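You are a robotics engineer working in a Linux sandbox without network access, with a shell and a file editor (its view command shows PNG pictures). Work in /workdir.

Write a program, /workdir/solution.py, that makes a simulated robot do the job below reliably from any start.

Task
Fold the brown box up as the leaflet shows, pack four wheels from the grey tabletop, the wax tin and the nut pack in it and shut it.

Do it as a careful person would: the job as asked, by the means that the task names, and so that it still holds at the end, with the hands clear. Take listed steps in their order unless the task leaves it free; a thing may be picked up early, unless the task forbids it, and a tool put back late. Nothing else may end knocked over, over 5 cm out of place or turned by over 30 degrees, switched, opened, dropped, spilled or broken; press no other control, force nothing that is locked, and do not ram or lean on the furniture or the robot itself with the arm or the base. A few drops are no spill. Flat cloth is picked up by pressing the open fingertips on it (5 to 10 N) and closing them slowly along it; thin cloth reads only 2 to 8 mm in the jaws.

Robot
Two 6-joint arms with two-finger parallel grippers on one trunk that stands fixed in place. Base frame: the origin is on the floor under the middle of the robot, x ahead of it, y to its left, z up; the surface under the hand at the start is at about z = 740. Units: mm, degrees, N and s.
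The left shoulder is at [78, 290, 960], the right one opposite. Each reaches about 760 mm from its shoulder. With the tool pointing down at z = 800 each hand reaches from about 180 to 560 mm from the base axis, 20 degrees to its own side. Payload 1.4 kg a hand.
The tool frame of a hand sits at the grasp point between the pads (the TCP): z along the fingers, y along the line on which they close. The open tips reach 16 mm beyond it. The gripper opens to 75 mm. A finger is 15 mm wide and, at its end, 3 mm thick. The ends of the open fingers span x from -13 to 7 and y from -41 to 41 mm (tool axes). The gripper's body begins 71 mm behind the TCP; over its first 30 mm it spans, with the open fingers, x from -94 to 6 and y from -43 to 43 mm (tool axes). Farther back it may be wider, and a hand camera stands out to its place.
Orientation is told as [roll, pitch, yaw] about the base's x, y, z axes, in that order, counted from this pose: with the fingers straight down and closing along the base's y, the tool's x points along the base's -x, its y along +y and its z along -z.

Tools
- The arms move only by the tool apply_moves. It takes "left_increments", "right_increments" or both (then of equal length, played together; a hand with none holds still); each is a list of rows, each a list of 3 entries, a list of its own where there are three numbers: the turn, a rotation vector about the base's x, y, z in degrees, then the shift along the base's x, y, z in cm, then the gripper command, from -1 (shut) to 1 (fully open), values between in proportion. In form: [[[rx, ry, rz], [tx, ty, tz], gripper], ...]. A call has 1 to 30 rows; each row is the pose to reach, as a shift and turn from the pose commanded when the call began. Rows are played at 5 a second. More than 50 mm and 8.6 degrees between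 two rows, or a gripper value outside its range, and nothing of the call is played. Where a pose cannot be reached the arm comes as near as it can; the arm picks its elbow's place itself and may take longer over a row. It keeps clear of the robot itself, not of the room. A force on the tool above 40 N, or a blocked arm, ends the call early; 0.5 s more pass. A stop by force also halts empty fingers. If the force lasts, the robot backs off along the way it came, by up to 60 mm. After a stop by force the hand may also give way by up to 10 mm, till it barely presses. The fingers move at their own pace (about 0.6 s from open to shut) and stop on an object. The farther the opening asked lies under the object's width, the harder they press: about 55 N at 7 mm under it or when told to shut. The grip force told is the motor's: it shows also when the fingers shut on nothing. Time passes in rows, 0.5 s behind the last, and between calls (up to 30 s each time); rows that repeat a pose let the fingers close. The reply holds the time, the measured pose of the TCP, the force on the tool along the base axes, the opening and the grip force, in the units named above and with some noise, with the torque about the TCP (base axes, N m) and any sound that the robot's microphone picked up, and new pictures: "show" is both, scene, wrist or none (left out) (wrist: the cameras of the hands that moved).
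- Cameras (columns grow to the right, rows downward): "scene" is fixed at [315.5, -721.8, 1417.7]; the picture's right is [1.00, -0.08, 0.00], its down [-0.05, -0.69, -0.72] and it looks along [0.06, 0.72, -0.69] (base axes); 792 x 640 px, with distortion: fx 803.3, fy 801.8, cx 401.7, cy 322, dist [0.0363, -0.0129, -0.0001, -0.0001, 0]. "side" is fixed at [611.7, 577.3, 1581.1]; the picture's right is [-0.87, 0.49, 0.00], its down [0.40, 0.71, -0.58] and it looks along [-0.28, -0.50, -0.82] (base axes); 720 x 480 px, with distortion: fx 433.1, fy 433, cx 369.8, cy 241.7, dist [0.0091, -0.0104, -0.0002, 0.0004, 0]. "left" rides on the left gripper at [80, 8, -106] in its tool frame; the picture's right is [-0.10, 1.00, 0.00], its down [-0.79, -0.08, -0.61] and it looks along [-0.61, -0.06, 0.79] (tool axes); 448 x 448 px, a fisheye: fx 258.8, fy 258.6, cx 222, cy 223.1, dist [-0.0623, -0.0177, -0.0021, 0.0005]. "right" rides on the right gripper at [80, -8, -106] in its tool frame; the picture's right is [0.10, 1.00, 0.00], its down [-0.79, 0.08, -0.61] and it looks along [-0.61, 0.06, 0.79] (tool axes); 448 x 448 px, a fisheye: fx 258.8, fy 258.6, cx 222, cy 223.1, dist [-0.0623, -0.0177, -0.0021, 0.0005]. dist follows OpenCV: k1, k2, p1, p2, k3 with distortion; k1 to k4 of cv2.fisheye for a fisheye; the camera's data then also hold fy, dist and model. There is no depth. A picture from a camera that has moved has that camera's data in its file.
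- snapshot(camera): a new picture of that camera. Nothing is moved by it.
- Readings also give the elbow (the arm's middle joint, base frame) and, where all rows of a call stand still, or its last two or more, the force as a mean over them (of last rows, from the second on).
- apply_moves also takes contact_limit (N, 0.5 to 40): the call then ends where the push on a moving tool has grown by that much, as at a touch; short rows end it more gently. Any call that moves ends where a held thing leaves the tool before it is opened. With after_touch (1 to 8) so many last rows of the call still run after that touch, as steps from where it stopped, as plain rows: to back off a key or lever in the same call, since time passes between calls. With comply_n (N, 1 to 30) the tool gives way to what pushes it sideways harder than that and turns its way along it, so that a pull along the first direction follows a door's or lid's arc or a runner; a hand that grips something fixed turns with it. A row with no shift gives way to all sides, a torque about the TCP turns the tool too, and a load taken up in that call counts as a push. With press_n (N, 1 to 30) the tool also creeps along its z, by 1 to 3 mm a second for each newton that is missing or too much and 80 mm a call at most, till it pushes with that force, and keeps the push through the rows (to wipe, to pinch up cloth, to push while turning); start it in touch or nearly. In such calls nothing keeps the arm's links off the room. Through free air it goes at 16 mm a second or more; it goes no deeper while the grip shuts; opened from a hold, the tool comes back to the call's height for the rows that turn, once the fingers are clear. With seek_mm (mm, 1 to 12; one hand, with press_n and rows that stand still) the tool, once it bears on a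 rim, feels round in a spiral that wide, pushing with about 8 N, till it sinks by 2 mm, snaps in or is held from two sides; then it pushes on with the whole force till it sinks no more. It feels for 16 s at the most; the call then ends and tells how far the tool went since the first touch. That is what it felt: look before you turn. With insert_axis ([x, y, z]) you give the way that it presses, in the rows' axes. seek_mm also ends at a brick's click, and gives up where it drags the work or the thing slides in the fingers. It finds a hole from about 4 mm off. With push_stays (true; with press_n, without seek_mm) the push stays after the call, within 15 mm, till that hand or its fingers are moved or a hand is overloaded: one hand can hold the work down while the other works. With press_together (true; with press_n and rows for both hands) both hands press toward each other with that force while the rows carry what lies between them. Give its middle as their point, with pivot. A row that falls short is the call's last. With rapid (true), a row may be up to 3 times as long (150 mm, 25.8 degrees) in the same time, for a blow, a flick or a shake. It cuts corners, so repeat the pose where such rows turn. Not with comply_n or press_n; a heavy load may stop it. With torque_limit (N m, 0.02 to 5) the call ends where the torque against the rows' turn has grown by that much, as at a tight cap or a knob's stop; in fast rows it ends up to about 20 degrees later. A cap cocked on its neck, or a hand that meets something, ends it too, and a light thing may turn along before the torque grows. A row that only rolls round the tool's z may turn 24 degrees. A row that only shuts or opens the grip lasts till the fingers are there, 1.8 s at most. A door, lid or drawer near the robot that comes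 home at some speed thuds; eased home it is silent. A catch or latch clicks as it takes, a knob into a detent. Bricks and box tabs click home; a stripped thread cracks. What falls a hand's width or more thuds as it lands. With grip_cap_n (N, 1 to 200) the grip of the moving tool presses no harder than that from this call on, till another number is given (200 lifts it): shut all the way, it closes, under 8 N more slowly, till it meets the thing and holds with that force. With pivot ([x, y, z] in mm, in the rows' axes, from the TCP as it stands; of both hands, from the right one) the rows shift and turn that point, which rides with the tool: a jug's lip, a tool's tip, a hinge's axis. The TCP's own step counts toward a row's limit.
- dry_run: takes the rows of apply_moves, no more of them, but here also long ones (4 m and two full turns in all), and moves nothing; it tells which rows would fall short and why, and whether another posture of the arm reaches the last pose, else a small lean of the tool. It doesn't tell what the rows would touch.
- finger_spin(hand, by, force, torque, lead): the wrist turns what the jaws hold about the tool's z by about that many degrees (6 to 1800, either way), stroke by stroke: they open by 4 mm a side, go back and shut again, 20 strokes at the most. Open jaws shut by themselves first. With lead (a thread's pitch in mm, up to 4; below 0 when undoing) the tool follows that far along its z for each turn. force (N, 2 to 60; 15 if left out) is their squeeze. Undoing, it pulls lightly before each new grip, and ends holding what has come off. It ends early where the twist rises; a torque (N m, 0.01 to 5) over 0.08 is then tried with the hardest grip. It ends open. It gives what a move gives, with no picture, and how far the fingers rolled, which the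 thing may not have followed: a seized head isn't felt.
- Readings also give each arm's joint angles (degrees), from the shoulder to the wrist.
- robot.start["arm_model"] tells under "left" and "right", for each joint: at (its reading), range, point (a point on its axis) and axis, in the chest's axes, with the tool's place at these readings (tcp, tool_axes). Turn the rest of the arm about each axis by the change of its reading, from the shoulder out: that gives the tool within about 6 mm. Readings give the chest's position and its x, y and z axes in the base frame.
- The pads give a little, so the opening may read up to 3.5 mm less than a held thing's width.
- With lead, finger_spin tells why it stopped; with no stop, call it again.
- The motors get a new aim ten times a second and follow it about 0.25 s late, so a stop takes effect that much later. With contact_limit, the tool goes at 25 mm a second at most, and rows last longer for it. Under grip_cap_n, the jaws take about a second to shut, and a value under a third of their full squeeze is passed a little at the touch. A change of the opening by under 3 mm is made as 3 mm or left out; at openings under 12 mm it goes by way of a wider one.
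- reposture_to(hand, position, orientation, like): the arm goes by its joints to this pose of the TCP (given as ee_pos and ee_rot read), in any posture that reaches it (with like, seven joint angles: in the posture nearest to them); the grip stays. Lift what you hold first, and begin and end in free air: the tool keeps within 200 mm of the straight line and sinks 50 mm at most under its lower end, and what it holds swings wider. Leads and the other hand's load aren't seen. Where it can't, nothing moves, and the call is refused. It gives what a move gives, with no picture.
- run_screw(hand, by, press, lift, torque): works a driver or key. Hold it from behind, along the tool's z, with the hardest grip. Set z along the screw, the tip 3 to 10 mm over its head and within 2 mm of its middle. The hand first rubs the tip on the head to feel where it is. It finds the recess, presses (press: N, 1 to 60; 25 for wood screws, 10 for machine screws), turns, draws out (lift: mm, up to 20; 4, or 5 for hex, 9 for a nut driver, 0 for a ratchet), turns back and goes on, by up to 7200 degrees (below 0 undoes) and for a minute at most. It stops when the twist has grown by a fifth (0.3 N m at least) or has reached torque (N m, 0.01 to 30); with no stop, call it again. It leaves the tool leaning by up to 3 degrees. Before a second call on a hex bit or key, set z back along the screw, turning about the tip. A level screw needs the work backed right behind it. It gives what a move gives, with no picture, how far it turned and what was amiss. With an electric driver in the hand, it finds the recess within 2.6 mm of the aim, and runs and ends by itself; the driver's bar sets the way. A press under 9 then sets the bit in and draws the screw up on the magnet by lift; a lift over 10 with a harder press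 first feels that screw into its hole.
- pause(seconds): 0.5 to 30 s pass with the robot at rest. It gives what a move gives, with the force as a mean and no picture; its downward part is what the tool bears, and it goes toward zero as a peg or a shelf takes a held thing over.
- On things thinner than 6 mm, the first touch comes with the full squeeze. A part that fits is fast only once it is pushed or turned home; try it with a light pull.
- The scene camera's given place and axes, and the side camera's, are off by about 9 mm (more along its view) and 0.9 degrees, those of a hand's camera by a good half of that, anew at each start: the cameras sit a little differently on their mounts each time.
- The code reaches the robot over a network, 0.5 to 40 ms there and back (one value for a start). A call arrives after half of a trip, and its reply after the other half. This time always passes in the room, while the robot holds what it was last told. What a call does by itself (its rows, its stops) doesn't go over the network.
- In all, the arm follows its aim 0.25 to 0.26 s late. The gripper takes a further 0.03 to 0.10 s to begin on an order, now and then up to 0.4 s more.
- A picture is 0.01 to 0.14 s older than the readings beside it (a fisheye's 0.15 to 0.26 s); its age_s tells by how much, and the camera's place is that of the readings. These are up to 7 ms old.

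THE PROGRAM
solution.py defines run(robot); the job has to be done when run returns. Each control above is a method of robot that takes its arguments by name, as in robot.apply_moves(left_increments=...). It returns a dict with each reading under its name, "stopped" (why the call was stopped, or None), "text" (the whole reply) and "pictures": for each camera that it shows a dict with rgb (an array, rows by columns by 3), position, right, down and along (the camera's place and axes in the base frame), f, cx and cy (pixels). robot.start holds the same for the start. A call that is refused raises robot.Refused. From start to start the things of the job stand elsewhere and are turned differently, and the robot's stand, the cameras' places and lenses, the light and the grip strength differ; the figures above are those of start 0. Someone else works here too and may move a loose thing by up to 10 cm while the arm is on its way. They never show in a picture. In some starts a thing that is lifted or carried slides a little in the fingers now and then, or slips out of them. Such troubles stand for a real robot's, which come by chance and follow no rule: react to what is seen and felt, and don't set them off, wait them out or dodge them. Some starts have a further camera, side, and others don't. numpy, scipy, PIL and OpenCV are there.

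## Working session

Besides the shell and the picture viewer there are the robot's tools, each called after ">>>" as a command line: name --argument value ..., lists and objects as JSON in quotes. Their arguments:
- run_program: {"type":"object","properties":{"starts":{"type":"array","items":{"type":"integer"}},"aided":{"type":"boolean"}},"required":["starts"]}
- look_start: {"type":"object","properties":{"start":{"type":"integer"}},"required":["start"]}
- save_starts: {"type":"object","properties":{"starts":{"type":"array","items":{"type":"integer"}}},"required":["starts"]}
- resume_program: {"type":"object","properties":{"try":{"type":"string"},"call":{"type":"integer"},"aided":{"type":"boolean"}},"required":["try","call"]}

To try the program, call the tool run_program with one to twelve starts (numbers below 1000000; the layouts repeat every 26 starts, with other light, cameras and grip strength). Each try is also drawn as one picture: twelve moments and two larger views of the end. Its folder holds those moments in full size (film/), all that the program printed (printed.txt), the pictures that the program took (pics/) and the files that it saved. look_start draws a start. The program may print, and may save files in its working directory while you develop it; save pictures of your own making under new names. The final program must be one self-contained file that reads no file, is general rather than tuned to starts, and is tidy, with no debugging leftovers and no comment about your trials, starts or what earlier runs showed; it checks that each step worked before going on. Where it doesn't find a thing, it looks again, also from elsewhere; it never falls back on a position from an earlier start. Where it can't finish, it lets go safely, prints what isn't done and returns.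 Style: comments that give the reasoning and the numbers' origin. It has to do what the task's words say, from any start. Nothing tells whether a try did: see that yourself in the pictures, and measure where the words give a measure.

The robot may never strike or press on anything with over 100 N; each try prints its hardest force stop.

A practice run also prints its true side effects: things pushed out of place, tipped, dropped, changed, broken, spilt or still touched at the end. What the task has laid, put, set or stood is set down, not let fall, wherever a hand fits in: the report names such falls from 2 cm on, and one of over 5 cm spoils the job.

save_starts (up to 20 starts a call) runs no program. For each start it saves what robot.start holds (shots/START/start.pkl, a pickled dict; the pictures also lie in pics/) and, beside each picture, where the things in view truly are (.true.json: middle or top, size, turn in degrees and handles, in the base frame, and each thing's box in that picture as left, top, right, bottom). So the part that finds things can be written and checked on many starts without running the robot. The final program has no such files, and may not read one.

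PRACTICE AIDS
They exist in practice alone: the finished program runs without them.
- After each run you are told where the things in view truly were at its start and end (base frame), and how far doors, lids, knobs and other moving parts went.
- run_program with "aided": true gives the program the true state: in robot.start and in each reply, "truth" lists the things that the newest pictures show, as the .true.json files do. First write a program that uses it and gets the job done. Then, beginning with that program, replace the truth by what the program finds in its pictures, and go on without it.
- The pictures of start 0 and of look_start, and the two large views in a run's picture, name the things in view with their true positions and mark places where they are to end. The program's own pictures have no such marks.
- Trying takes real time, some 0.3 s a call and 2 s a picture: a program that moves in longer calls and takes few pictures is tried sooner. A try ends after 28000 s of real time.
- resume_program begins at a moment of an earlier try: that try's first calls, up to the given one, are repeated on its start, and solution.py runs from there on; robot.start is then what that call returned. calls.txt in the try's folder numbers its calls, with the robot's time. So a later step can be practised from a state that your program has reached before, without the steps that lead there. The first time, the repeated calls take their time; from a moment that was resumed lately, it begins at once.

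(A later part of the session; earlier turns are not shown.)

>>> resume_program --try "040_start24" --call 139 --aided true

```text
start 24: the program ran to its end; ended at 297 s after 41 calls; force stops 0; side effects: none; picture: runs/042_start24/film.png
truly, at the start (base frame, mm): brown box middle [340.0, -43.0, 742.0], turned -83.0 degrees; wheel middle [318.0, 181.0, 754.0], turned -80.0 degrees; brown box inside top [341.0, -42.0, 743.0], turned -83.0 degrees; wheel middle [361.0, 320.0, 754.0], turned -74.0 degrees; wheel middle [463.0, 341.0, 754.0], turned -44.0 degrees; wheel middle [414.0, 187.0, 754.0], turned -52.0 degrees; wax tin middle [570.0, -275.0, 753.0], turned -9.0 degrees; nut pack middle [399.0, -339.0, 751.0], turned -177.0 degrees; brown box front wall middle [234.0, -56.0, 741.0], turned to 0.0 degrees (shut 90.0, open 0.0); brown box wall top middle [206.0, -59.0, 741.0], turned to 0.0 degrees (shut 90.0, open 0.0); brown box inner wall middle [179.0, -62.0, 741.0], turned to 0.0 degrees (shut 90.0, open 0.0); brown box right front ear middle [250.0, -191.0, 742.0], turned to 0.0 degrees (shut 90.0, open 0.0); brown box right side middle [356.0, -178.0, 742.0], turned to -0.0 degrees (shut 90.0, open 0.0); brown box left front ear middle [216.0, 79.0, 742.0], turned to 0.0 degrees (shut 90.0, open 0.0); brown box left side middle [323.0, 93.0, 742.0], turned to -0.0 degrees (shut 90.0, open 0.0); brown box back wall middle [445.0, -29.0, 742.0], turned to -0.0 degrees (shut 90.0, open 0.0)
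truly, at the end (base frame, mm): brown box middle [433.0, -68.0, 741.0], turned -139.0 degrees; wheel middle [318.0, 182.0, 754.0], turned -80.0 degrees; brown box inside top [434.0, -69.0, 743.0], turned -139.0 degrees; wheel middle [361.0, 320.0, 754.0], turned -74.0 degrees; wheel middle [463.0, 341.0, 754.0], turned -44.0 degrees; wheel middle [414.0, 187.0, 754.0], turned -52.0 degrees; wax tin middle [477.0, -384.0, 753.0], turned 85.0 degrees; nut pack middle [399.0, -339.0, 751.0], turned -177.0 degrees; brown box wall top middle [359.0, 17.0, 784.0], turned to 39.8 degrees (shut 90.0, open 0.0); brown box right back ear middle [415.0, -222.0, 766.0], turned to 1.5 degrees (shut 90.0, open 0.0); brown box inner wall middle [374.0, 0.0, 796.0], turned to 65.6 degrees (shut 90.0, open 0.0); brown box right lid wing middle [475.0, -309.0, 742.0], turned to 1.1 degrees (shut 90.0, open 0.0); brown box left front ear middle [444.0, 51.0, 770.0], turned to 81.1 degrees (shut 90.0, open 0.0); brown box front wall middle [369.0, 6.0, 761.0], turned to 51.7 degrees (shut 90.0, open 0.0); brown box right side middle [346.0, -143.0, 766.0], turned to 82.4 degrees (shut 90.0, open 0.0); brown box right front ear middle [313.0, -62.0, 770.0], turned to 81.4 degrees (shut 90.0, open 0.0)
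truly, parts that move: brown box front wall turns from 90 (shut) to 0 (open) degrees: 0 at the start, 0 to 90.8 on the way, 51.7 at the end; brown box wall top turns from 90 (shut) to 0 (open) degrees: 0 at the start, 0 to 70.3 on the way, 39.8 at the end; brown box inner wall turns from 90 (shut) to 0 (open) degrees: 0 at the start, 0 to 113.3 on the way, 65.6 at the end; brown box right front ear turns from 90 (shut) to 0 (open) degrees: 0 at the start, 0 to 94.6 on the way, 81.4 at the end; brown box right side turns from 90 (shut) to 0 (open) degrees: -0 at the start, -0 to 92 on the way, 82.4 at the end; brown box left front ear turns from 90 (shut) to 0 (open) degrees: 0 at the start, 0 to 101.5 on the way, 81.1 at the end; brown box left side turns from 90 (shut) to 0 (open) degrees: -0 at the start, -0 to 88.2 on the way, 82.8 at the end; brown box back wall turns from 90 (shut) to 0 (open) degrees: -0 at the start, -0 to 0.1 on the way, 0 at the end
 feR=95 sL=77
11 roll_f:977 l -47,25,75 d -4,1,-1 F -8,0,5 w56 box=436,-68,741,-51,0 sR=92 T=40 I=13 F=91 feL=98 feR=95 sL=79
12 roll_f:977 l -43,25,67 d -2,1,-2 F -7,-0,4 w53 box=436,-68,741,-51,0 sR=92 T=57 I=13 F=91 feL=101 feR=95 sL=82
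13 roll_f:977 l -41,25,59 d -3,1,1 F -7,1,5 w49 box=436,-68,741,-51,0 sR=92 T=64 I=14 F=91 feL=102 beR=2 feR=95 sL=84
14 roll_f:977 l -40,25,50 d 4,0,3 F -8,0,6 w46 box=436,-68,741,-51,0 sR=92 I=22 T=68 F=90 feL=97 beR=2 feR=95 sL=85
15 roll_f:977 l -41,25,42 d 1,0,6 F -10,-1,8 w42 box=436,-68,741,-51,0 sR=92 I=29 T=69 F=90 feL=96 beR=2 feR=95 sL=86
16 roll_f:977 l -41,25,42 d 1,0,6 F -7,-0,9 w42 box=436,-68,741,-51,0 sR=92 T=69 I=30 F=90 feL=96 beR=2 feR=95 sL=86
17 roll_f:977 l -44,25,34 d 1,0,9 F -9,-0,10 w40 box=436,-68,741,-51,0 sR=92 T=70 I=36 F=90 feL=95 beR=2 feR=90 sL=87
18 roll_f:977 l -44,25,34 d 1,0,4 F -7,-0,12 w39 box=436,-68,741,-51,0 sR=92 T=70 I=45 F=90 feL=94 beR=2 feR=90 sL=87
19 roll_f:978 l -83,25,24 d -0,0,3 F -3,-0,8 w36 box=436,-68,741,-51,0 sR=92 I=63 T=70 F=90 feL=93 beR=2 feR=90 sL=87
20 roll_f:978 l -83,25,15 d -1,-0,-7 F -3,-1,6 w31 box=436,-68,741,-51,0 sR=92 I=82 F=90 T=70 feL=91 beR=2 feR=90 sL=88
21 roll_f:978 l -83,25,15 d -1,-0,-8 F -7,-1,5 w31 box=436,-68,741,-51,0 sR=92 I=83 F=90 T=70 feL=91 beR=2 feR=90 sL=88
22 roll_f:978 l -83,25,15 d -1,-1,-8 F -1,1,3 w31 box=436,-68,741,-51,0 sR=92 I=82 F=90 T=70 feL=91 beR=2 feR=90 sL=88
23 roll_f:978 l -83,25,15 d -1,-0,-8 F -5,0,1 w31 box=436,-68,741,-51,0 sR=92 I=82 F=90 T=70 feL=91 beR=2 feR=90 sL=88
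24 roll_f:980 l -83,25,13 d -2,-2,-9 F -5,1,0 w23 box=436,-67,741,-50,0 sR=92 I=94 F=89 T=69 feL=90 beR=2 feR=90 sL=88
25 roll_f:980 l -83,25,13 d -1,-1,-8 F -5,0,-0 w14 box=437,-67,741,-50,0 sR=92 F=90 I=108 T=66 feL=90 beR=2 feR=90 sL=88
26 roll_f:980 l -83,25,13 d -0,-1,-9 F 1,1,1 w8 box=437,-68,741,-50,0 sR=92 F=90 I=113 T=67 feL=90 beR=2 feR=90 sL=88
27 withdr:792 l -83,25,63 d -2,-1,-2 F 3,-0,-0 w30 box=435,-66,741,-49,0 sR=92 I=68 T=41 F=62 feL=85 beR=2 feR=89 sL=83
28 withdr:793 l -314,67,221 d -0,-0,1 F 3,1,1 w75 box=435,-66,741,-49,0 sR=92 beR=2 feR=89 I=66 F=52 T=40
29 withdr:792 r 30,-113,72 d 2,-1,-2 F 0,1,-1 w30 box=433,-68,741,-49,0 sR=82 beR=2 feR=81 I=66 F=52 T=40
30 withdr:793 r 151,-312,221 d -0,-0,-0 F 2,1,0 w75 box=433,-68,741,-49,0 T=40 beR=2 I=66 feL=81 F=52 sR=82 feR=81
== front box=[433. -68. 741. -49.   0.] T=40.0 I=66.0 feL=81.0 F=52.0 sR=82.0 feR=81.0
   fit [0.9 0.7 0.8] [431.5 -68.9  -1.2 -49.6]
SAVED front t 296.5
```

```bash
cd /workdir && ls && wc -l src/*.py dev/*.py
```

```text
__pycache__
dev
mk.sh
pics
runs
shots
solution.py
src
start0
  201 src/a_geom.py
  357 src/b_see.py
  143 src/c_move.py
  282 src/d_fold.py
   49 dev/avg.py
   23 dev/cam.py
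   19 dev/col.py
   81 dev/dbg.py
   18 dev/e1.py
   19 dev/e2.py
   18 dev/e3.py
   22 dev/e4.py
   12 dev/e5.py
    3 dev/e6.py
   44 dev/fake.py
   22 dev/fing.py
   41 dev/fit1.py
   37 dev/fit2.py
   17 dev/kin.py
   19 dev/lag.py
   27 dev/lay.py
   94 dev/lib0.py
   14 dev/lst.py
   69 dev/model.py
   19 dev/mont.py
   25 dev/ov.py
   13 dev/t1.py
   20 dev/top.py
   20 dev/vis.py
 1728 total
```

```bash
cd /workdir && cat src/a_geom.py src/c_move.py
```

```text
import cv2
import numpy as np
from scipy.ndimage import map_coordinates

A = np.array
X, Y, Z = np.eye(3)
TABLE = 740.0                               # height of the tabletop, from the robot's description
SIGN = {"left": 1, "right": -1}             # the side of the base's y on which each arm stands
OTHER = {"left": "right", "right": "left"}
DOWN = np.diag([-1.0, 1.0, -1.0])           # tool axes at roll = pitch = yaw = 0


class Unfinished(Exception):
    """A step could not be done; the text says which."""


# ---------------------------------------------------------------- geometry (mm, degrees)

def turn(vector):
    return cv2.Rodrigues(np.radians(A(vector, float)))[0]


def turn_vector(matrix):
    return np.degrees(cv2.Rodrigues(np.ascontiguousarray(matrix))[0].ravel())


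def unit(vectors):
    vectors = A(vectors, float)
    return vectors / (np.linalg.norm(vectors, axis=-1, keepdims=True) + 1e-12)


def sin(angle):
    return np.sin(np.radians(angle))


def cos(angle):
    return np.cos(np.radians(angle))


def rows_dot(a, b):
    return (a * b).sum(-1)


# ---------------------------------------------------------------- the arm
# Link sizes and ranges are those of robot.start["arm_model"], without its joint that never moves.

JOINT_RANGE = A([[-148, 173], [-88, 118], [2, 175], [-88, 88], [2, 178], [-118, 118]], float)
JOINT_STIFFNESS = A([80, 80, 80, 10, 10, 10], float)        # N m / rad, measured by leaning on the table
JOINT_LAG = A([0.17, 0.70, 0.42, 0.28, 0.35, 0.33])         # degrees by which friction stops a joint short
WRIST_TO_TCP = A([44.0, 0.0, 166.3])


def forward(hand, q):
    """TCP, tool axes, and a point and the axis of each joint."""
    s = SIGN[hand]
    points = A([[60, 0, 960], [80, 0, 960], [80, 0, 1224], [325, 0, 1284], [325, 0, 1210], [325, 0, 1210]]) + 300 * s * Y
    axes = A([-s * Z, Y, Y, Y, s * X, s * Z])
    tcp = points[5] + DOWN @ WRIST_TO_TCP
    rot, shift = np.eye(3), np.zeros(3)
    for i, angle in enumerate(q - A([0, 0, 90, 90, 90, 0])):
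        points[i], axes[i] = rot @ points[i] + shift, rot @ axes[i]
        step = turn(axes[i] * angle)
        rot, shift = step @ rot, step @ (shift - points[i]) + points[i]
    return rot @ tcp + shift, rot @ DOWN, points, axes


def inverse(hand, tcp, rot):
    """Joint angles (elbow up) for a tool pose, or None beyond the arm's length."""
    s = SIGN[hand]
    wrist = tcp - rot @ WRIST_TO_TCP - [60, 300 * s, 960]
    heading = np.arctan2(wrist[1], wrist[0])
    outward = A([np.cos(heading), np.sin(heading), 0])
    across = np.cross(Z, outward)
    along = rot[:, 2]
    pitch = np.arctan2(-along[2], along @ outward)
    link = np.cos(pitch) * outward - np.sin(pitch) * Z
    r, h = (wrist - 74 * link) @ outward - 20, (wrist - 74 * link)[2]
    upper, fore, span = 264.0, np.hypot(245, 60), np.hypot(r, h)
    if not 30 < span < upper + fore:
        return None
    rise = np.arctan2(h, r) + np.arccos((upper ** 2 + span ** 2 - fore ** 2) / (2 * upper * span))
    slope = np.arctan2(h - upper * np.sin(rise), r - upper * np.cos(rise)) - np.arctan2(60, 245)
    unrolled = np.cross(across, link)
    roll = np.arctan2(np.cross(unrolled, rot[:, 0]) @ along, unrolled @ rot[:, 0])
    sideways = np.arcsin(np.clip(along @ across, -1, 1))
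    return np.degrees([-s * heading, np.pi / 2 - rise, rise - slope, pitch + slope, np.pi / 2 + s * sideways, -s * roll])


def joint_margin(hand, tcp, rot):
    q = inverse(hand, tcp, rot)
    return -99.0 if q is None else min((q - JOINT_RANGE[:, 0]).min(), (JOINT_RANGE[:, 1] - q).min())


def read_pose(reply, hand):
    roll, pitch, yaw = reply[hand + "_ee_rot"]
    return A(reply[hand + "_ee_pos"], float), turn(yaw * Z) @ turn(pitch * Y) @ turn(roll * X) @ DOWN


def read_joints(reply, hand):
    return np.delete(A(reply[hand + "_joint angles"], float), 2)


# ---------------------------------------------------------------- the blank
# Box frame: origin under the middle of the floor panel, x toward the lid, y to the left, z up.
# The outlines were measured on pictures of the flat blank. Creases lie at half the card's thickness.

CARD = 3.0
HALF_X, HALF_Y, WALL = 81.5, 111.5, 50.0    # floor creases, and the height of a wall above its crease


class Panel:
    def __init__(self, parent, pivot, axis, outline):
        self.parent, self.pivot, self.axis = parent, A([*pivot, CARD / 2]), A(axis, float)
        corners = A(outline, float)
        if cv2.contourArea(corners.astype(np.float32), oriented=True) < 0:
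            corners = corners[::-1]
        edges = unit(np.roll(corners, -1, 0) - corners)
        self.corners = corners
        self.normals = np.stack([edges[:, 1], -edges[:, 0]], 1)
        self.limits = rows_dot(self.normals, corners)


def make_panels():
    def mirrored(half):
        return half + [(x, -y) for x, y in half[::-1]]

    panels = {
        "floor": Panel(None, (0, 0), Z, mirrored([(-81.5, 111.5), (81.5, 111.5)])),
        "front wall": Panel("floor", (-81.5, 0), Y, mirrored([(-131.5, 111.5), (-81.5, 111.5)])),
        "wall top": Panel("front wall", (-131.5, 0), Y, mirrored([(-138, 108.7), (-131.5, 109)])),
        "inner wall": Panel("wall top", (-138, 0), Y, mirrored([(-185.8, 105), (-138, 108.7)])),
        "back wall": Panel("floor", (81.5, 0), -Y, mirrored([(81.5, 111.5), (131.3, 111.5)])),
        "lid": Panel("back wall", (131.3, 0), -Y, mirrored([(131.3, 108.3), (285, 108.3)])),
        "lid flap": Panel("lid", (285, 0), -Y, mirrored([(285, 103.2), (325.3, 91)])),
    }
    for side, s in SIGN.items():
        wall = side + " side"
        for name, parent, pivot, axis, outline in (
            (wall, "floor", (0, 111.5), s * X, [(-78.5, 111.5), (-78.5, 161), (78.5, 161), (78.5, 111.5)]),
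            (side + " front ear", wall, (-78.5, 0), Y, [(-78.5, 114.3), (-139, 114.3), (-139, 149), (-119, 159), (-78.5, 159)]),
            (side + " back ear", wall, (78.5, 0), -Y, [(78.5, 114.3), (134.2, 114.3), (134.2, 149), (114.2, 159), (78.5, 159)]),
            (side + " lid wing", "lid", (0, 107), s * X,
             [(137.5, 108.3), (144, 122.5), (153, 132), (181, 148.3), (262, 148.3), (277.5, 108.3)]),
        ):
            panels[name] = Panel(parent, A(pivot) * [1, s], axis, A(outline) * [1, s])
    return panels


PANELS = make_panels()
NAMES = list(PANELS)
CREASES = NAMES[1:]                         # each panel but the floor hangs on one crease, named after it


def panel_frames(angles, rot=np.eye(3), origin=np.zeros(3)):
    """For each panel the rotation and shift that take its place in the flat blank to its folded place."""
    frames = {"floor": (rot, origin)}
    for name in CREASES:
        panel = PANELS[name]
        rot, shift = frames[panel.parent]
        fold = turn(panel.axis * angles.get(name, 0.0))
        frames[name] = (rot @ fold, rot @ (panel.pivot - fold @ panel.pivot) + shift)
    return frames


def moved_by():
    """[panel, crease]: whether folding that crease moves that panel."""
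    table = np.zeros((len(NAMES), len(CREASES)), bool)
    for i, name in enumerate(NAMES):
        while name != "floor":
            table[i, CREASES.index(name)] = True
            name = PANELS[name].parent
    return table


def outline_samples(spacing=6):
    """Rows of panel number, x, y and outward normal along all outlines, clear of the corners."""
    samples = []
    for i, panel in enumerate(PANELS.values()):
        for a, b, normal in zip(panel.corners, np.roll(panel.corners, -1, 0), panel.normals):
            length = np.linalg.norm(b - a) - 4
            count = int(round(length / spacing))
            samples += [[i, *(a + unit(b - a) * (2 + length * (k + 0.5) / count)), *normal] for k in range(count)]
    return A(samples)


MOVED_BY = moved_by()
OUTLINE = outline_samples()


def first_hit(frames, eye, points):
    """The panel that the ray from the eye through each point meets first (-1: none), and where (1: at the point)."""
    nearest, which = np.full(len(points), np.inf), np.full(len(points), -1)
    for i, (name, panel) in enumerate(PANELS.items()):
        rot, shift = frames[name]
        start, rays = (eye - shift) @ rot, (points - eye) @ rot
        for face in (0, CARD):
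            reach = (face - start[2]) / np.where(np.abs(rays[:, 2]) < 1e-9, 1e-9, rays[:, 2])
            spot = start[:2] + rays[:, :2] * reach[:, None]
            hit = (reach > 0) & (reach < nearest) & (spot @ panel.normals.T <= panel.limits + 0.3).all(1)
            nearest[hit], which[hit] = reach[hit], i
    return which, nearest


# ---------------------------------------------------------------- moving the hands

class Aim:
    """Where a hand is truly to be: a point of the tool at a place, pushing with a force (N) there."""

    def __init__(self, place, rot, opening, point=(0, 0, 0), push=(0, 0, 0)):
        self.place, self.rot, self.opening = A(place, float), rot, opening
        self.point, self.push = A(point, float), A(push, float)

    @property
    def tcp(self):
        return self.place - self.rot @ self.point

    def but(self, shift=(0, 0, 0), **changes):
        fields = dict(place=self.place + shift, rot=self.rot, opening=self.opening, point=self.point, push=self.push)
        return Aim(**{**fields, **changes})

    def turned(self, vector, centre):
        swing = turn(vector)
        return self.but(place=centre + swing @ (self.place - centre), rot=swing @ self.rot)

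    def toward(self, goal, share):
        start = self.tcp + self.rot @ goal.point
        return Aim(start + share * (goal.place - start), turn(share * turn_vector(goal.rot @ self.rot.T)) @ self.rot,
                   self.opening + share * (goal.opening - self.opening), goal.point, self.push + share * (goal.push - self.push))


class Arm:
    """Turns true aims into commands: undoes the reading error, and leads by friction and by the push wanted."""

    def __init__(self, hand, belief, reply):
        self.hand, self.belief = hand, belief
        self.restart(reply, reply[hand + "_opening"])

    def restart(self, reply, opening):
        """At the start and after a stop the robot's command is where the arm stands."""
        self.command = read_pose(reply, self.hand)
        self.joints, self.lead = read_joints(reply, self.hand), np.zeros(6)
        self.aim = Aim(*self.true_pose(reply), opening)

    def true_pose(self, reply):
        joints = inverse(self.hand, *read_pose(reply, self.hand))
        joints = read_joints(reply, self.hand) if joints is None else joints
        return forward(self.hand, joints + self.belief.joint_error(self.hand))[:2]

    def joints_for(self, aim):
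        if joint_margin(self.hand, aim.tcp, aim.rot) < -3:
            raise Unfinished(f"the {self.hand} hand does not reach {aim.tcp.round()}")
        return inverse(self.hand, aim.tcp, aim.rot) - self.belief.joint_error(self.hand)

    def force_for(self, miss):
        """The push that it takes to move the aim's point so much farther against the joints' give."""
        _, _, pivots, axes = forward(self.hand, self.joints)
        levers = np.cross(axes, self.aim.place - pivots)
        return np.linalg.solve(levers.T @ (levers / JOINT_STIFFNESS[:, None]) / 1000, miss)

    def command_for(self, aim):
        joints = self.joints_for(aim)
        self.lead = np.clip(self.lead + 4 * (joints - self.joints), -JOINT_LAG, JOINT_LAG)
        self.joints, self.aim = joints, aim
        _, _, pivots, axes = forward(self.hand, joints + self.belief.joint_error(self.hand))
        torques = rows_dot(np.cross(aim.place - pivots, aim.push), axes) / 1000
        wanted = joints + self.lead + np.degrees(torques / JOINT_STIFFNESS)
        return forward(self.hand, np.clip(wanted, JOINT_RANGE[:, 0], JOINT_RANGE[:, 1]))[:2]


class Hands:
    def __init__(self, robot, belief):
        self.robot, self.belief, self.reply, self.trouble = robot, belief, robot.start, None
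        self.arms = {hand: Arm(hand, belief, self.reply) for hand in SIGN}

    def aim(self, hand):
        return self.arms[hand].aim

    def place(self, hand, point=(0, 0, 0)):
        """Where that point of the tool truly is now."""
        tcp, rot = self.arms[hand].true_pose(self.reply)
        return tcp + rot @ A(point, float)

    def move(self, paths, speed=60, rest=0, show="none", **options):
        """Take each hand through its aims, in step, at up to speed mm/s. Returns whether nothing stopped them."""
        rows = {hand: [] for hand in paths}
        longest = max(len(path) for path in paths.values())
        for k in range(longest):
            legs = {hand: (self.aim(hand), path[min(k, len(path) - 1)]) for hand, path in paths.items()}
            count = int(np.ceil(max(self.rows_needed(*leg, speed) for leg in legs.values())))
            for i in range(1, count + 1):
                for hand, (start, goal) in legs.items():
                    aim = start.toward(goal, i / count)
                    rows[hand].append((*self.arms[hand].command_for(aim), aim.opening))
        for hand in rows:
            rows[hand] += rows[hand][-1:] * rest
        return self.play(rows, show, options)

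    @staticmethod
    def rows_needed(start, goal, speed):
        return max(1, np.linalg.norm(goal.tcp - start.tcp) / (speed / 5), np.linalg.norm(goal.push - start.push) / 5,
                   np.linalg.norm(turn_vector(goal.rot @ start.rot.T)) / min(7, speed / 10), abs(goal.opening - start.opening) / 25)

    def play(self, rows, show, options):
        """Send the rows, split so that no step passes 50 mm or 8.6 degrees and no call has over 30."""
        fine, last = {hand: [] for hand in rows}, {hand: self.arms[hand].command for hand in rows}
        for k in range(len(next(iter(rows.values())))):
            steps = {hand: (rows[hand][k][0] - last[hand][0], turn_vector(rows[hand][k][1] @ last[hand][1].T)) for hand in rows}
            parts = 1 + int(max(max(np.linalg.norm(shift) / 45, np.linalg.norm(swing) / 8) for shift, swing in steps.values()))
            for hand, (shift, swing) in steps.items():
                fine[hand] += [(last[hand][0] + shift * i / parts, turn(swing * i / parts) @ last[hand][1], rows[hand][k][2])
                               for i in range(1, parts + 1)]
                last[hand] = rows[hand][k]
        total = len(next(iter(fine.values())))
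        for first in range(0, total, 30):
            call = {}
            for hand in fine:
                tcp, rot = self.arms[hand].command
                call[hand + "_increments"] = [[turn_vector(r @ rot.T).tolist(), ((p - tcp) / 10).tolist(), float(np.clip(w / 37.5 - 1, -1, 1))]
                                              for p, r, w in fine[hand][first:first + 30]]
                self.arms[hand].command = fine[hand][first:first + 30][-1][:2]
            self.reply = self.robot.apply_moves(**call, show=show if first + 30 >= total else "none", **options)
            short = [line for line in self.reply["text"].splitlines() if "out of reach" in line]
            self.trouble = self.reply["stopped"] or "; ".join(short)
            if self.trouble:
                for hand, arm in self.arms.items():
                    arm.restart(self.reply, fine[hand][first][2] if hand in fine else arm.aim.opening)
                return False
        return True

    def look(self, names):
        """New views from these cameras, taken at rest."""
        views = []
        for name in names:
            if name not in self.reply["pictures"]:
                self.reply = {**self.reply, "pictures": {**self.reply["pictures"], **self.robot.snapshot(camera=name)["pictures"]}}
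            if name in SIGN:
                self.belief.arm_has_moved(name, read_joints(self.reply, name))
            views.append(self.belief.view(name, self.reply))
        return views


def tool_axes(yaw=0.0, lean=(0, 0)):
    """Fingers down and turned by yaw, then the wrist leant by so many degrees toward +x and +y."""
    return turn([-lean[1], lean[0], 0]) @ turn(yaw * Z) @ DOWN
```

```bash
cd /workdir && cat src/d_fold.py
```

```text
# ---------------------------------------------------------------- the job

TIP = A([0.0, 0.0, 15.7])           # the middle between the fingers' ends, in tool axes
WORK_PLACE = A([385.0, -55.0])     # both hands reach all round a box here, and stay clear of the easel
HOME = {"left": A([290.0, 220.0, 960.0]), "right": A([290.0, -380.0, 960.0])}
WRIST_TILT = {"left": 28, "right": 14}      # toward the robot: lets the wrist lean far over the box
HOLD = 16.0                         # N on the floor panel; twice what it takes to fold a wall


def steps(first, last, size=10):
    return np.linspace(first, last, 2 + int(abs(last - first) / size))[1:]


def finger_edges(opening):
    """Points along the four long edges of both fingers, in tool axes."""
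    behind = np.arange(0, 66, 1.5)
    thick = np.interp(behind, [0, 25, 65], [3, 6.5, 23])
    return np.vstack([np.c_[x + 0 * behind, s * (opening / 2 + y * thick), TIP[2] - behind]
                      for x in (6.7, -13 - behind) for y in (0, 1) for s in (1, -1)])


def easy_axes(hand, place, yaw=0.0, outward=0.0):
    """Fingers down, but leant toward the shoulder where the arm would else be stretched out."""
    inward = unit([60 - place[0], 300 * SIGN[hand] - place[1]])
    for lean in range(0, 50, 5):
        rot = tool_axes(yaw, lean * inward + [0, SIGN[hand] * outward])
        joints = inverse(hand, place - rot @ TIP, rot)
        if joints is not None and joints[2] > 45:
            break
    return rot


class Job:
    def __init__(self, robot):
        self.belief = Belief()
        self.hands = Hands(robot, self.belief)

    # ----- small moves

    def at(self, place, rot, opening, point=TIP, push=(0, 0, 0), panel="floor", angle=None):
        """An aim given in the flat blank's coordinates, carried along by that panel (folded to that angle)."""
        angles = self.belief.angles() if angle is None else {**self.belief.angles(), panel: angle}
        axes, shift = panel_frames(angles, *self.belief.box())[panel]
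        return Aim(axes @ A(place, float) + shift, axes @ rot, opening, point, axes @ A(push, float))

    def way(self, vector):
        return self.belief.box()[0] @ A(vector, float)

    def hinge(self, name):
        axes, shift = self.belief.frames()[name]
        return axes @ PANELS[name].axis, axes @ PANELS[name].pivot + shift

    def go(self, hand, *aims, **options):
        self.both({hand: list(aims)}, **options)

    def both(self, paths, yielding=False, **options):
        """Card that yields between the jaws is taken for a lost load and stops the call: then go on to the last aims."""
        for _ in range(4):
            if self.hands.move(paths, **options):
                return
            if not (yielding and "left the tool" in self.hands.trouble):
                break
            paths = {hand: path[-1:] for hand, path in paths.items()}
        raise Unfinished("a hand met something: " + self.hands.trouble)

    def wait(self, seconds):
        self.hands.reply = self.hands.robot.pause(seconds=seconds)

    def travel(self, hand, goal, *then, height=110, **options):
        """Through free air by the joints, which never leaves the arm's reach, arching up to that height."""
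        start = self.hands.aim(hand)
        first, last = self.hands.arms[hand].joints_for(start), self.hands.arms[hand].joints_for(goal)
        route = []
        for share in np.linspace(0, 1, 3 + int(np.abs(last - first).max() / 5))[1:-1]:
            tcp, rot = forward(hand, first + share * (last - first) + self.belief.joint_error(hand))[:2]
            lift = min(TABLE + height, *(end.tcp[2] + 2 * np.linalg.norm((tcp - end.tcp)[:2]) for end in (start, goal))) - tcp[2]
            while lift > 0 and joint_margin(hand, tcp + lift * Z, rot) < 0:
                lift -= 5
            route.append(Aim(tcp + max(lift, 0) * Z, rot, start.opening + share * (goal.opening - start.opening)))
        self.go(hand, *route, goal, *then, speed=200, **options)

    def draw_back(self, hand, distance=50, opening=None):
        """Take the push off, open to that width and draw back along the fingers."""
        aim = self.hands.aim(hand).but(push=0 * Z)
        aim = aim if opening is None else aim.but(opening=opening)
        self.go(hand, aim, *[aim] * (opening is not None), aim.but(-distance * aim.rot[:, 2]), speed=120)

    def withdraw(self, hand, distance=50, opening=None):
        self.draw_back(hand, distance, opening)
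        self.travel(hand, Aim(HOME[hand], DOWN, 75))

    def press(self, hand, x, y, force=HOLD):
        """Hold the box down with shut fingers. They touch slowly, since a blow would stop the arm."""
        spot = self.at((x, y, CARD), DOWN, 0)
        spot = spot.but(rot=easy_axes(hand, spot.place, outward=22))
        spot = spot.but(point=TIP + X * (6.7 if spot.rot[2, 0] < 0 else -13))
        self.travel(hand, spot.but(70 * Z), spot.but(12 * Z))
        self.go(hand, spot.but(-4 * Z), speed=20)
        self.go(hand, spot.but(-Z, push=-force * Z))

    def braced(self, hand, *aims, **options):
        """Move one hand while the other, which holds the box, leans against its push."""
        holder = self.hands.aim(OTHER[hand])
        self.both({hand: list(aims), OTHER[hand]: [holder.but(push=-HOLD * Z - aim.push * [1, 1, 0]) for aim in aims]}, **options)

    def follow(self, hand, aims, most=14):
        """Go through the aims against springy card, adding to their push what each miss shows to be lacking."""
        extra = np.zeros(3)
        for aim in aims:
            for _ in range(4):
                push = aim.push + extra
                push *= min(1, most / (np.linalg.norm(push) + 1e-9))
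                self.braced(hand, aim.but(push=push), yielding=True)
                miss = aim.place - self.hands.place(hand, aim.point)
                extra = push - aim.push + np.clip(0.7 * self.hands.arms[hand].force_for(miss), -2, 2)
                if np.linalg.norm(miss) < 6:
                    break

    def observe(self, *cameras, moved=(6, 2)):
        self.belief.box_may_have_moved(*moved)
        return self.belief.fit(self.hands.look(cameras))

    # ----- the sides

    def side_pinch(self, side, angle, opening, x=0, depth=25, tilt=None):
        """The fingers astride a side wall, their ends so far down from its upper edge."""
        s = SIGN[side]
        rot = turn(-s * 90 * X) @ turn(-(WRIST_TILT[side] if tilt is None else tilt) * Y) @ DOWN
        return self.at((x, s * (HALF_Y + WALL - depth), CARD / 2), rot, opening, panel=side + " side", angle=angle)

    def roll(self, hand, crease, start, end, push=-3 * Z, **options):
        """Swing the pinched card about its crease. The slight push keeps the crease on the table."""
        axis, pivot = self.hinge(crease)
        aim = self.hands.aim(hand).but(push=push)
        self.go(hand, *[aim.turned(axis * (angle - start), pivot) for angle in steps(start, end)], **options)

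    def shut_on_card(self, hand):
        """Shut the jaws and take the place where the hand has come to rest as its aim."""
        aim = self.hands.aim(hand).but(opening=0)
        self.go(hand, aim, rest=3)
        self.go(hand, aim.but(place=self.hands.place(hand, aim.point)))
        return 1.0 < self.hands.reply[hand + "_opening"] < 5

    def lift_back_ear(self):
        """No finger gets under flat card. But a finger's corner, pushed on the cut edge of the small
        back ear, lifts it by friction; the ear then stays up by some 20 degrees."""
        rot = turn(14.6 * Z) @ turn(12 * X) @ turn(-5 * Y) @ DOWN        # one corner of one finger leads
        corner, edge, out = A([6.7, -20, 15.7]), A([124.2, -154, 0]), A([0.447, -0.894, 0])

        def on_ear(gap, push, angle=0, rise=0):
            aim = self.at(edge + gap * out, DOWN, 40, corner, push, "right back ear", angle)
            return aim.but(rise * Z, rot=self.way(rot))

        self.press("left", 0, 20)
        self.travel("right", on_ear(10, 0 * Z, rise=40), on_ear(6, 0 * Z, rise=8))
        self.go("right", on_ear(3, -Z), speed=25)
        self.go("right", on_ear(-3, -5.5 * out - Z), speed=10)
        self.go("right", *[on_ear(-3, -5.5 * out + Z * min(2, a / 12), a, 1.5 + min(4, a / 6)) for a in steps(0, 48, 8)], speed=50, rest=8)
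        self.go("right", self.hands.aim("right").but(self.way([6, -25, -5]), push=0 * Z))

    def raise_right_side(self):
        """The lower finger goes under the raised ear. Shutting the jaws on it swings the side up."""
        rot, corner = turn(45 * X) @ DOWN, A([6.7, -27.5, 15.7])
        self.go("right", self.at((104, -178, 30), rot, 55, corner), self.at((104, -170, 6), rot, 55, corner), speed=100)
        self.go("right", self.at((104, -146, 5), rot, 55, corner), speed=30)
        self.go("right", self.at((104, -142, 7), rot, 40, A([6.7, -20, 15.7])), self.side_pinch("right", 45, 0, 111, 22, 0), speed=30)
        self.shut_on_card("right")
        self.withdraw("left")
        self.roll("right", "right side", 45, 90, rest=8)
        self.roll("right", "right side", 90, 50, 0 * Z)
        self.draw_back("right", opening=30)
        self.belief.assume_crease("right side", 45, 6)

    def take_side(self, side, **where):
        angle = self.belief.angles()[side + " side"]
        self.travel(side, self.side_pinch(side, angle, 36, depth=-25, **where), height=0)
        self.go(side, self.side_pinch(side, angle, 36, **where))
        return self.shut_on_card(side)

    def carry_box(self, hand, x, y, yaw):
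        """Slide the box by the wall that the hand holds."""
        change = A([x, y, yaw]) - self.belief.x[[0, 1, 5]]
        aim, middle = self.hands.aim(hand).but(push=0 * Z), self.belief.box()[1]
        self.go(hand, *[aim.turned(change[2] * share * Z, middle).but(share * change * [1, 1, 0]) for share in steps(0, 1, 0.13)], rest=1)
        self.belief.x[[0, 1, 5]] += change

    def set_side(self, side, start):
        """Card keeps about 0.6 of the angle to which it was held, so the wall is folded well over."""
        self.roll(side, side + " side", start, 140, rest=40)
        self.roll(side, side + " side", 140, 85, 0 * Z)
        self.belief.assume_crease(side + " side", 85, 5)

    def tip_box(self, hand, angle, x):
        """Pitch the box about a line across it, by the pinched wall. Returns the aims that lower it again."""
        aim = self.hands.aim(hand).but(push=0 * Z)
        aims = [aim.turned(self.way(Y) * a, self.at((x, 0, 0), DOWN, 0).place) for a in np.linspace(0, angle, 4)]
        self.go(hand, *aims, rest=1)
        return aims[::-1]

    def raise_left_side(self):
        """The right hand tips the blank's front up, so that the left hand's lower finger gets under the left side."""
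        lower = self.tip_box("right", 10, 150)
        rot, corner = self.way(np.eye(3)).T @ self.side_pinch("left", 45, 0).rot, A([6.7, 37.5, 15.7])
        self.travel("left", self.at((-45, 215, 60), rot, 75, corner), self.at((-45, 190, 7), rot, 75, corner))
        self.go("left", self.at((-45, 140, 6), rot, 75, corner))
        self.go("right", *lower)
        self.go("left", self.side_pinch("left", 45, 0, -35), speed=30)
        self.shut_on_card("left")
        self.withdraw("right", opening=30)

    # ----- the ears

    def fold_ear(self, side, end):
        """The inner finger sweeps the ear round, then the jaws fold it nearly flat against its wall."""
        s, name = SIGN[side], f"{side} {end} ear"
        ahead = 1 if end == "back" else -1
        rot = self.side_pinch(side, None, 0, tilt=10 if end == "back" else 0).rot

        def against(angle, opening, gap=0):
            # The finger meets the ear's upper edge 16 mm behind its end, with its straight or its sloping side.
            point = (6.7 if end == "back" else -29, -s * (opening / 2 + 2), 0)
            return self.at((ahead * (78.5 + 46), s * 156, -2 - gap), DOWN, opening, point, panel=name, angle=angle).but(rot=rot)

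        def closing(angle):
            return against(angle, min(70, 6 + 46 * sin(angle) + (176 - angle)))

        start = self.belief.angles()[name]
        self.travel(side, against(start, 70, 12).but(45 * Z), against(start, 70, 12), height=130)
        self.go(side, *[against(a, 70) for a in steps(start, 130)], *map(closing, steps(130, 176)), speed=80, rest=6)
        self.go(side, *map(closing, steps(176, 80)), speed=120)
        self.go(side, self.hands.aim(side).but(45 * Z), speed=120)
        self.belief.assume_crease(name, 92, 6)

    # ----- the front wall

    def on_front_flap(self, wall, top, inner, lean, opening, force, reach=172, y=25):
        """The left hand's farther fingertip on the outside of the inner wall, with the three creases at these angles."""
        axes, shift = panel_frames({"front wall": wall, "wall top": top, "inner wall": inner})["inner wall"]
        corner = np.interp(wall + top + inner, [160, 200], [3, 0])
        return self.at(axes @ A([-reach, y, 0]) + shift, tool_axes(-90, (-lean, 0)), opening, (0, opening / 2 + corner, TIP[2]), force * axes[:, 2])

    def raise_front_wall(self):
        self.take_side("right", x=15, tilt=-20)
        self.roll("right", "right side", self.belief.angles()["right side"], 93, 0 * Z)
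        self.belief.assume_crease("right side", 92, 2)
        self.carry_box("right", 430, -70, -50)
        self.observe("scene")
        held = self.hands.aim("right")
        self.tip_box("right", 9, 150)
        low = self.at((-155, 25, 14), tool_axes(-90, (-45, 0)), 0)
        self.travel("left", low.but(self.way([-50, 0, 60])), low.but(self.way([-45, 0, 3])))
        self.go("left", low)
        under = self.on_front_flap(14, 7, 6, 45, 0, 2.5, 152)
        self.both({"right": [held.but(push=-5 * Z - under.push * [1, 1, 0])], "left": [under]}, speed=40)
        self.braced("left", under)
        self.braced("left", *[self.on_front_flap(angle, 8, 7, 45, max(0, angle - 45), 3.5, 158) for angle in steps(14, 88)])
        for name, angle in (("front wall", 89), ("wall top", 6), ("inner wall", 5), ("left front ear", 90), ("right front ear", 90)):
            self.belief.assume_crease(name, angle, 3)
        self.observe("scene", "left")

    def roll_front_wall(self):
        def bent(bend):
            top = min(max(bend - 15, bend / 2), 98)
            lean = np.interp(bend, [20, 45, 80, 110, 125], [45, 35, 18, 5, 0])
            tip = self.on_front_flap(90, top, bend - top, lean, 0, 0, 173)
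            span = (tip.place - self.at((-HALF_X - CARD / 2, 0, 0), DOWN, 0).place) @ self.way(X)
            aim = self.on_front_flap(90, top, bend - top, lean, span / cos(lean) + np.interp(bend, [30, 85, 110], [30, 5, 0]),
                                     np.interp(bend, [12, 36], [3, 7]), 173)
            return aim.but(push=aim.push + self.way(X) * max(0, 3.5 - aim.push @ self.way(X)))

        def astride(opening, height, down):
            return self.at((-HALF_X - CARD / 2, 25, height), tool_axes(-90), opening, (0, -opening / 2, TIP[2]), (2, 0, -down))

        self.follow("left", map(bent, range(12, 121, 12)))
        self.follow("left", [astride(36, 24, 8), astride(32, 15, 8)], most=18)
        for opening in (24, 16, 0):
            self.braced("left", astride(max(opening, 9), 13, 6).but(opening=opening), yielding=True, rest=3)
        self.wait(2)
        self.withdraw("left", opening=30)
        self.withdraw("right", opening=30)
```

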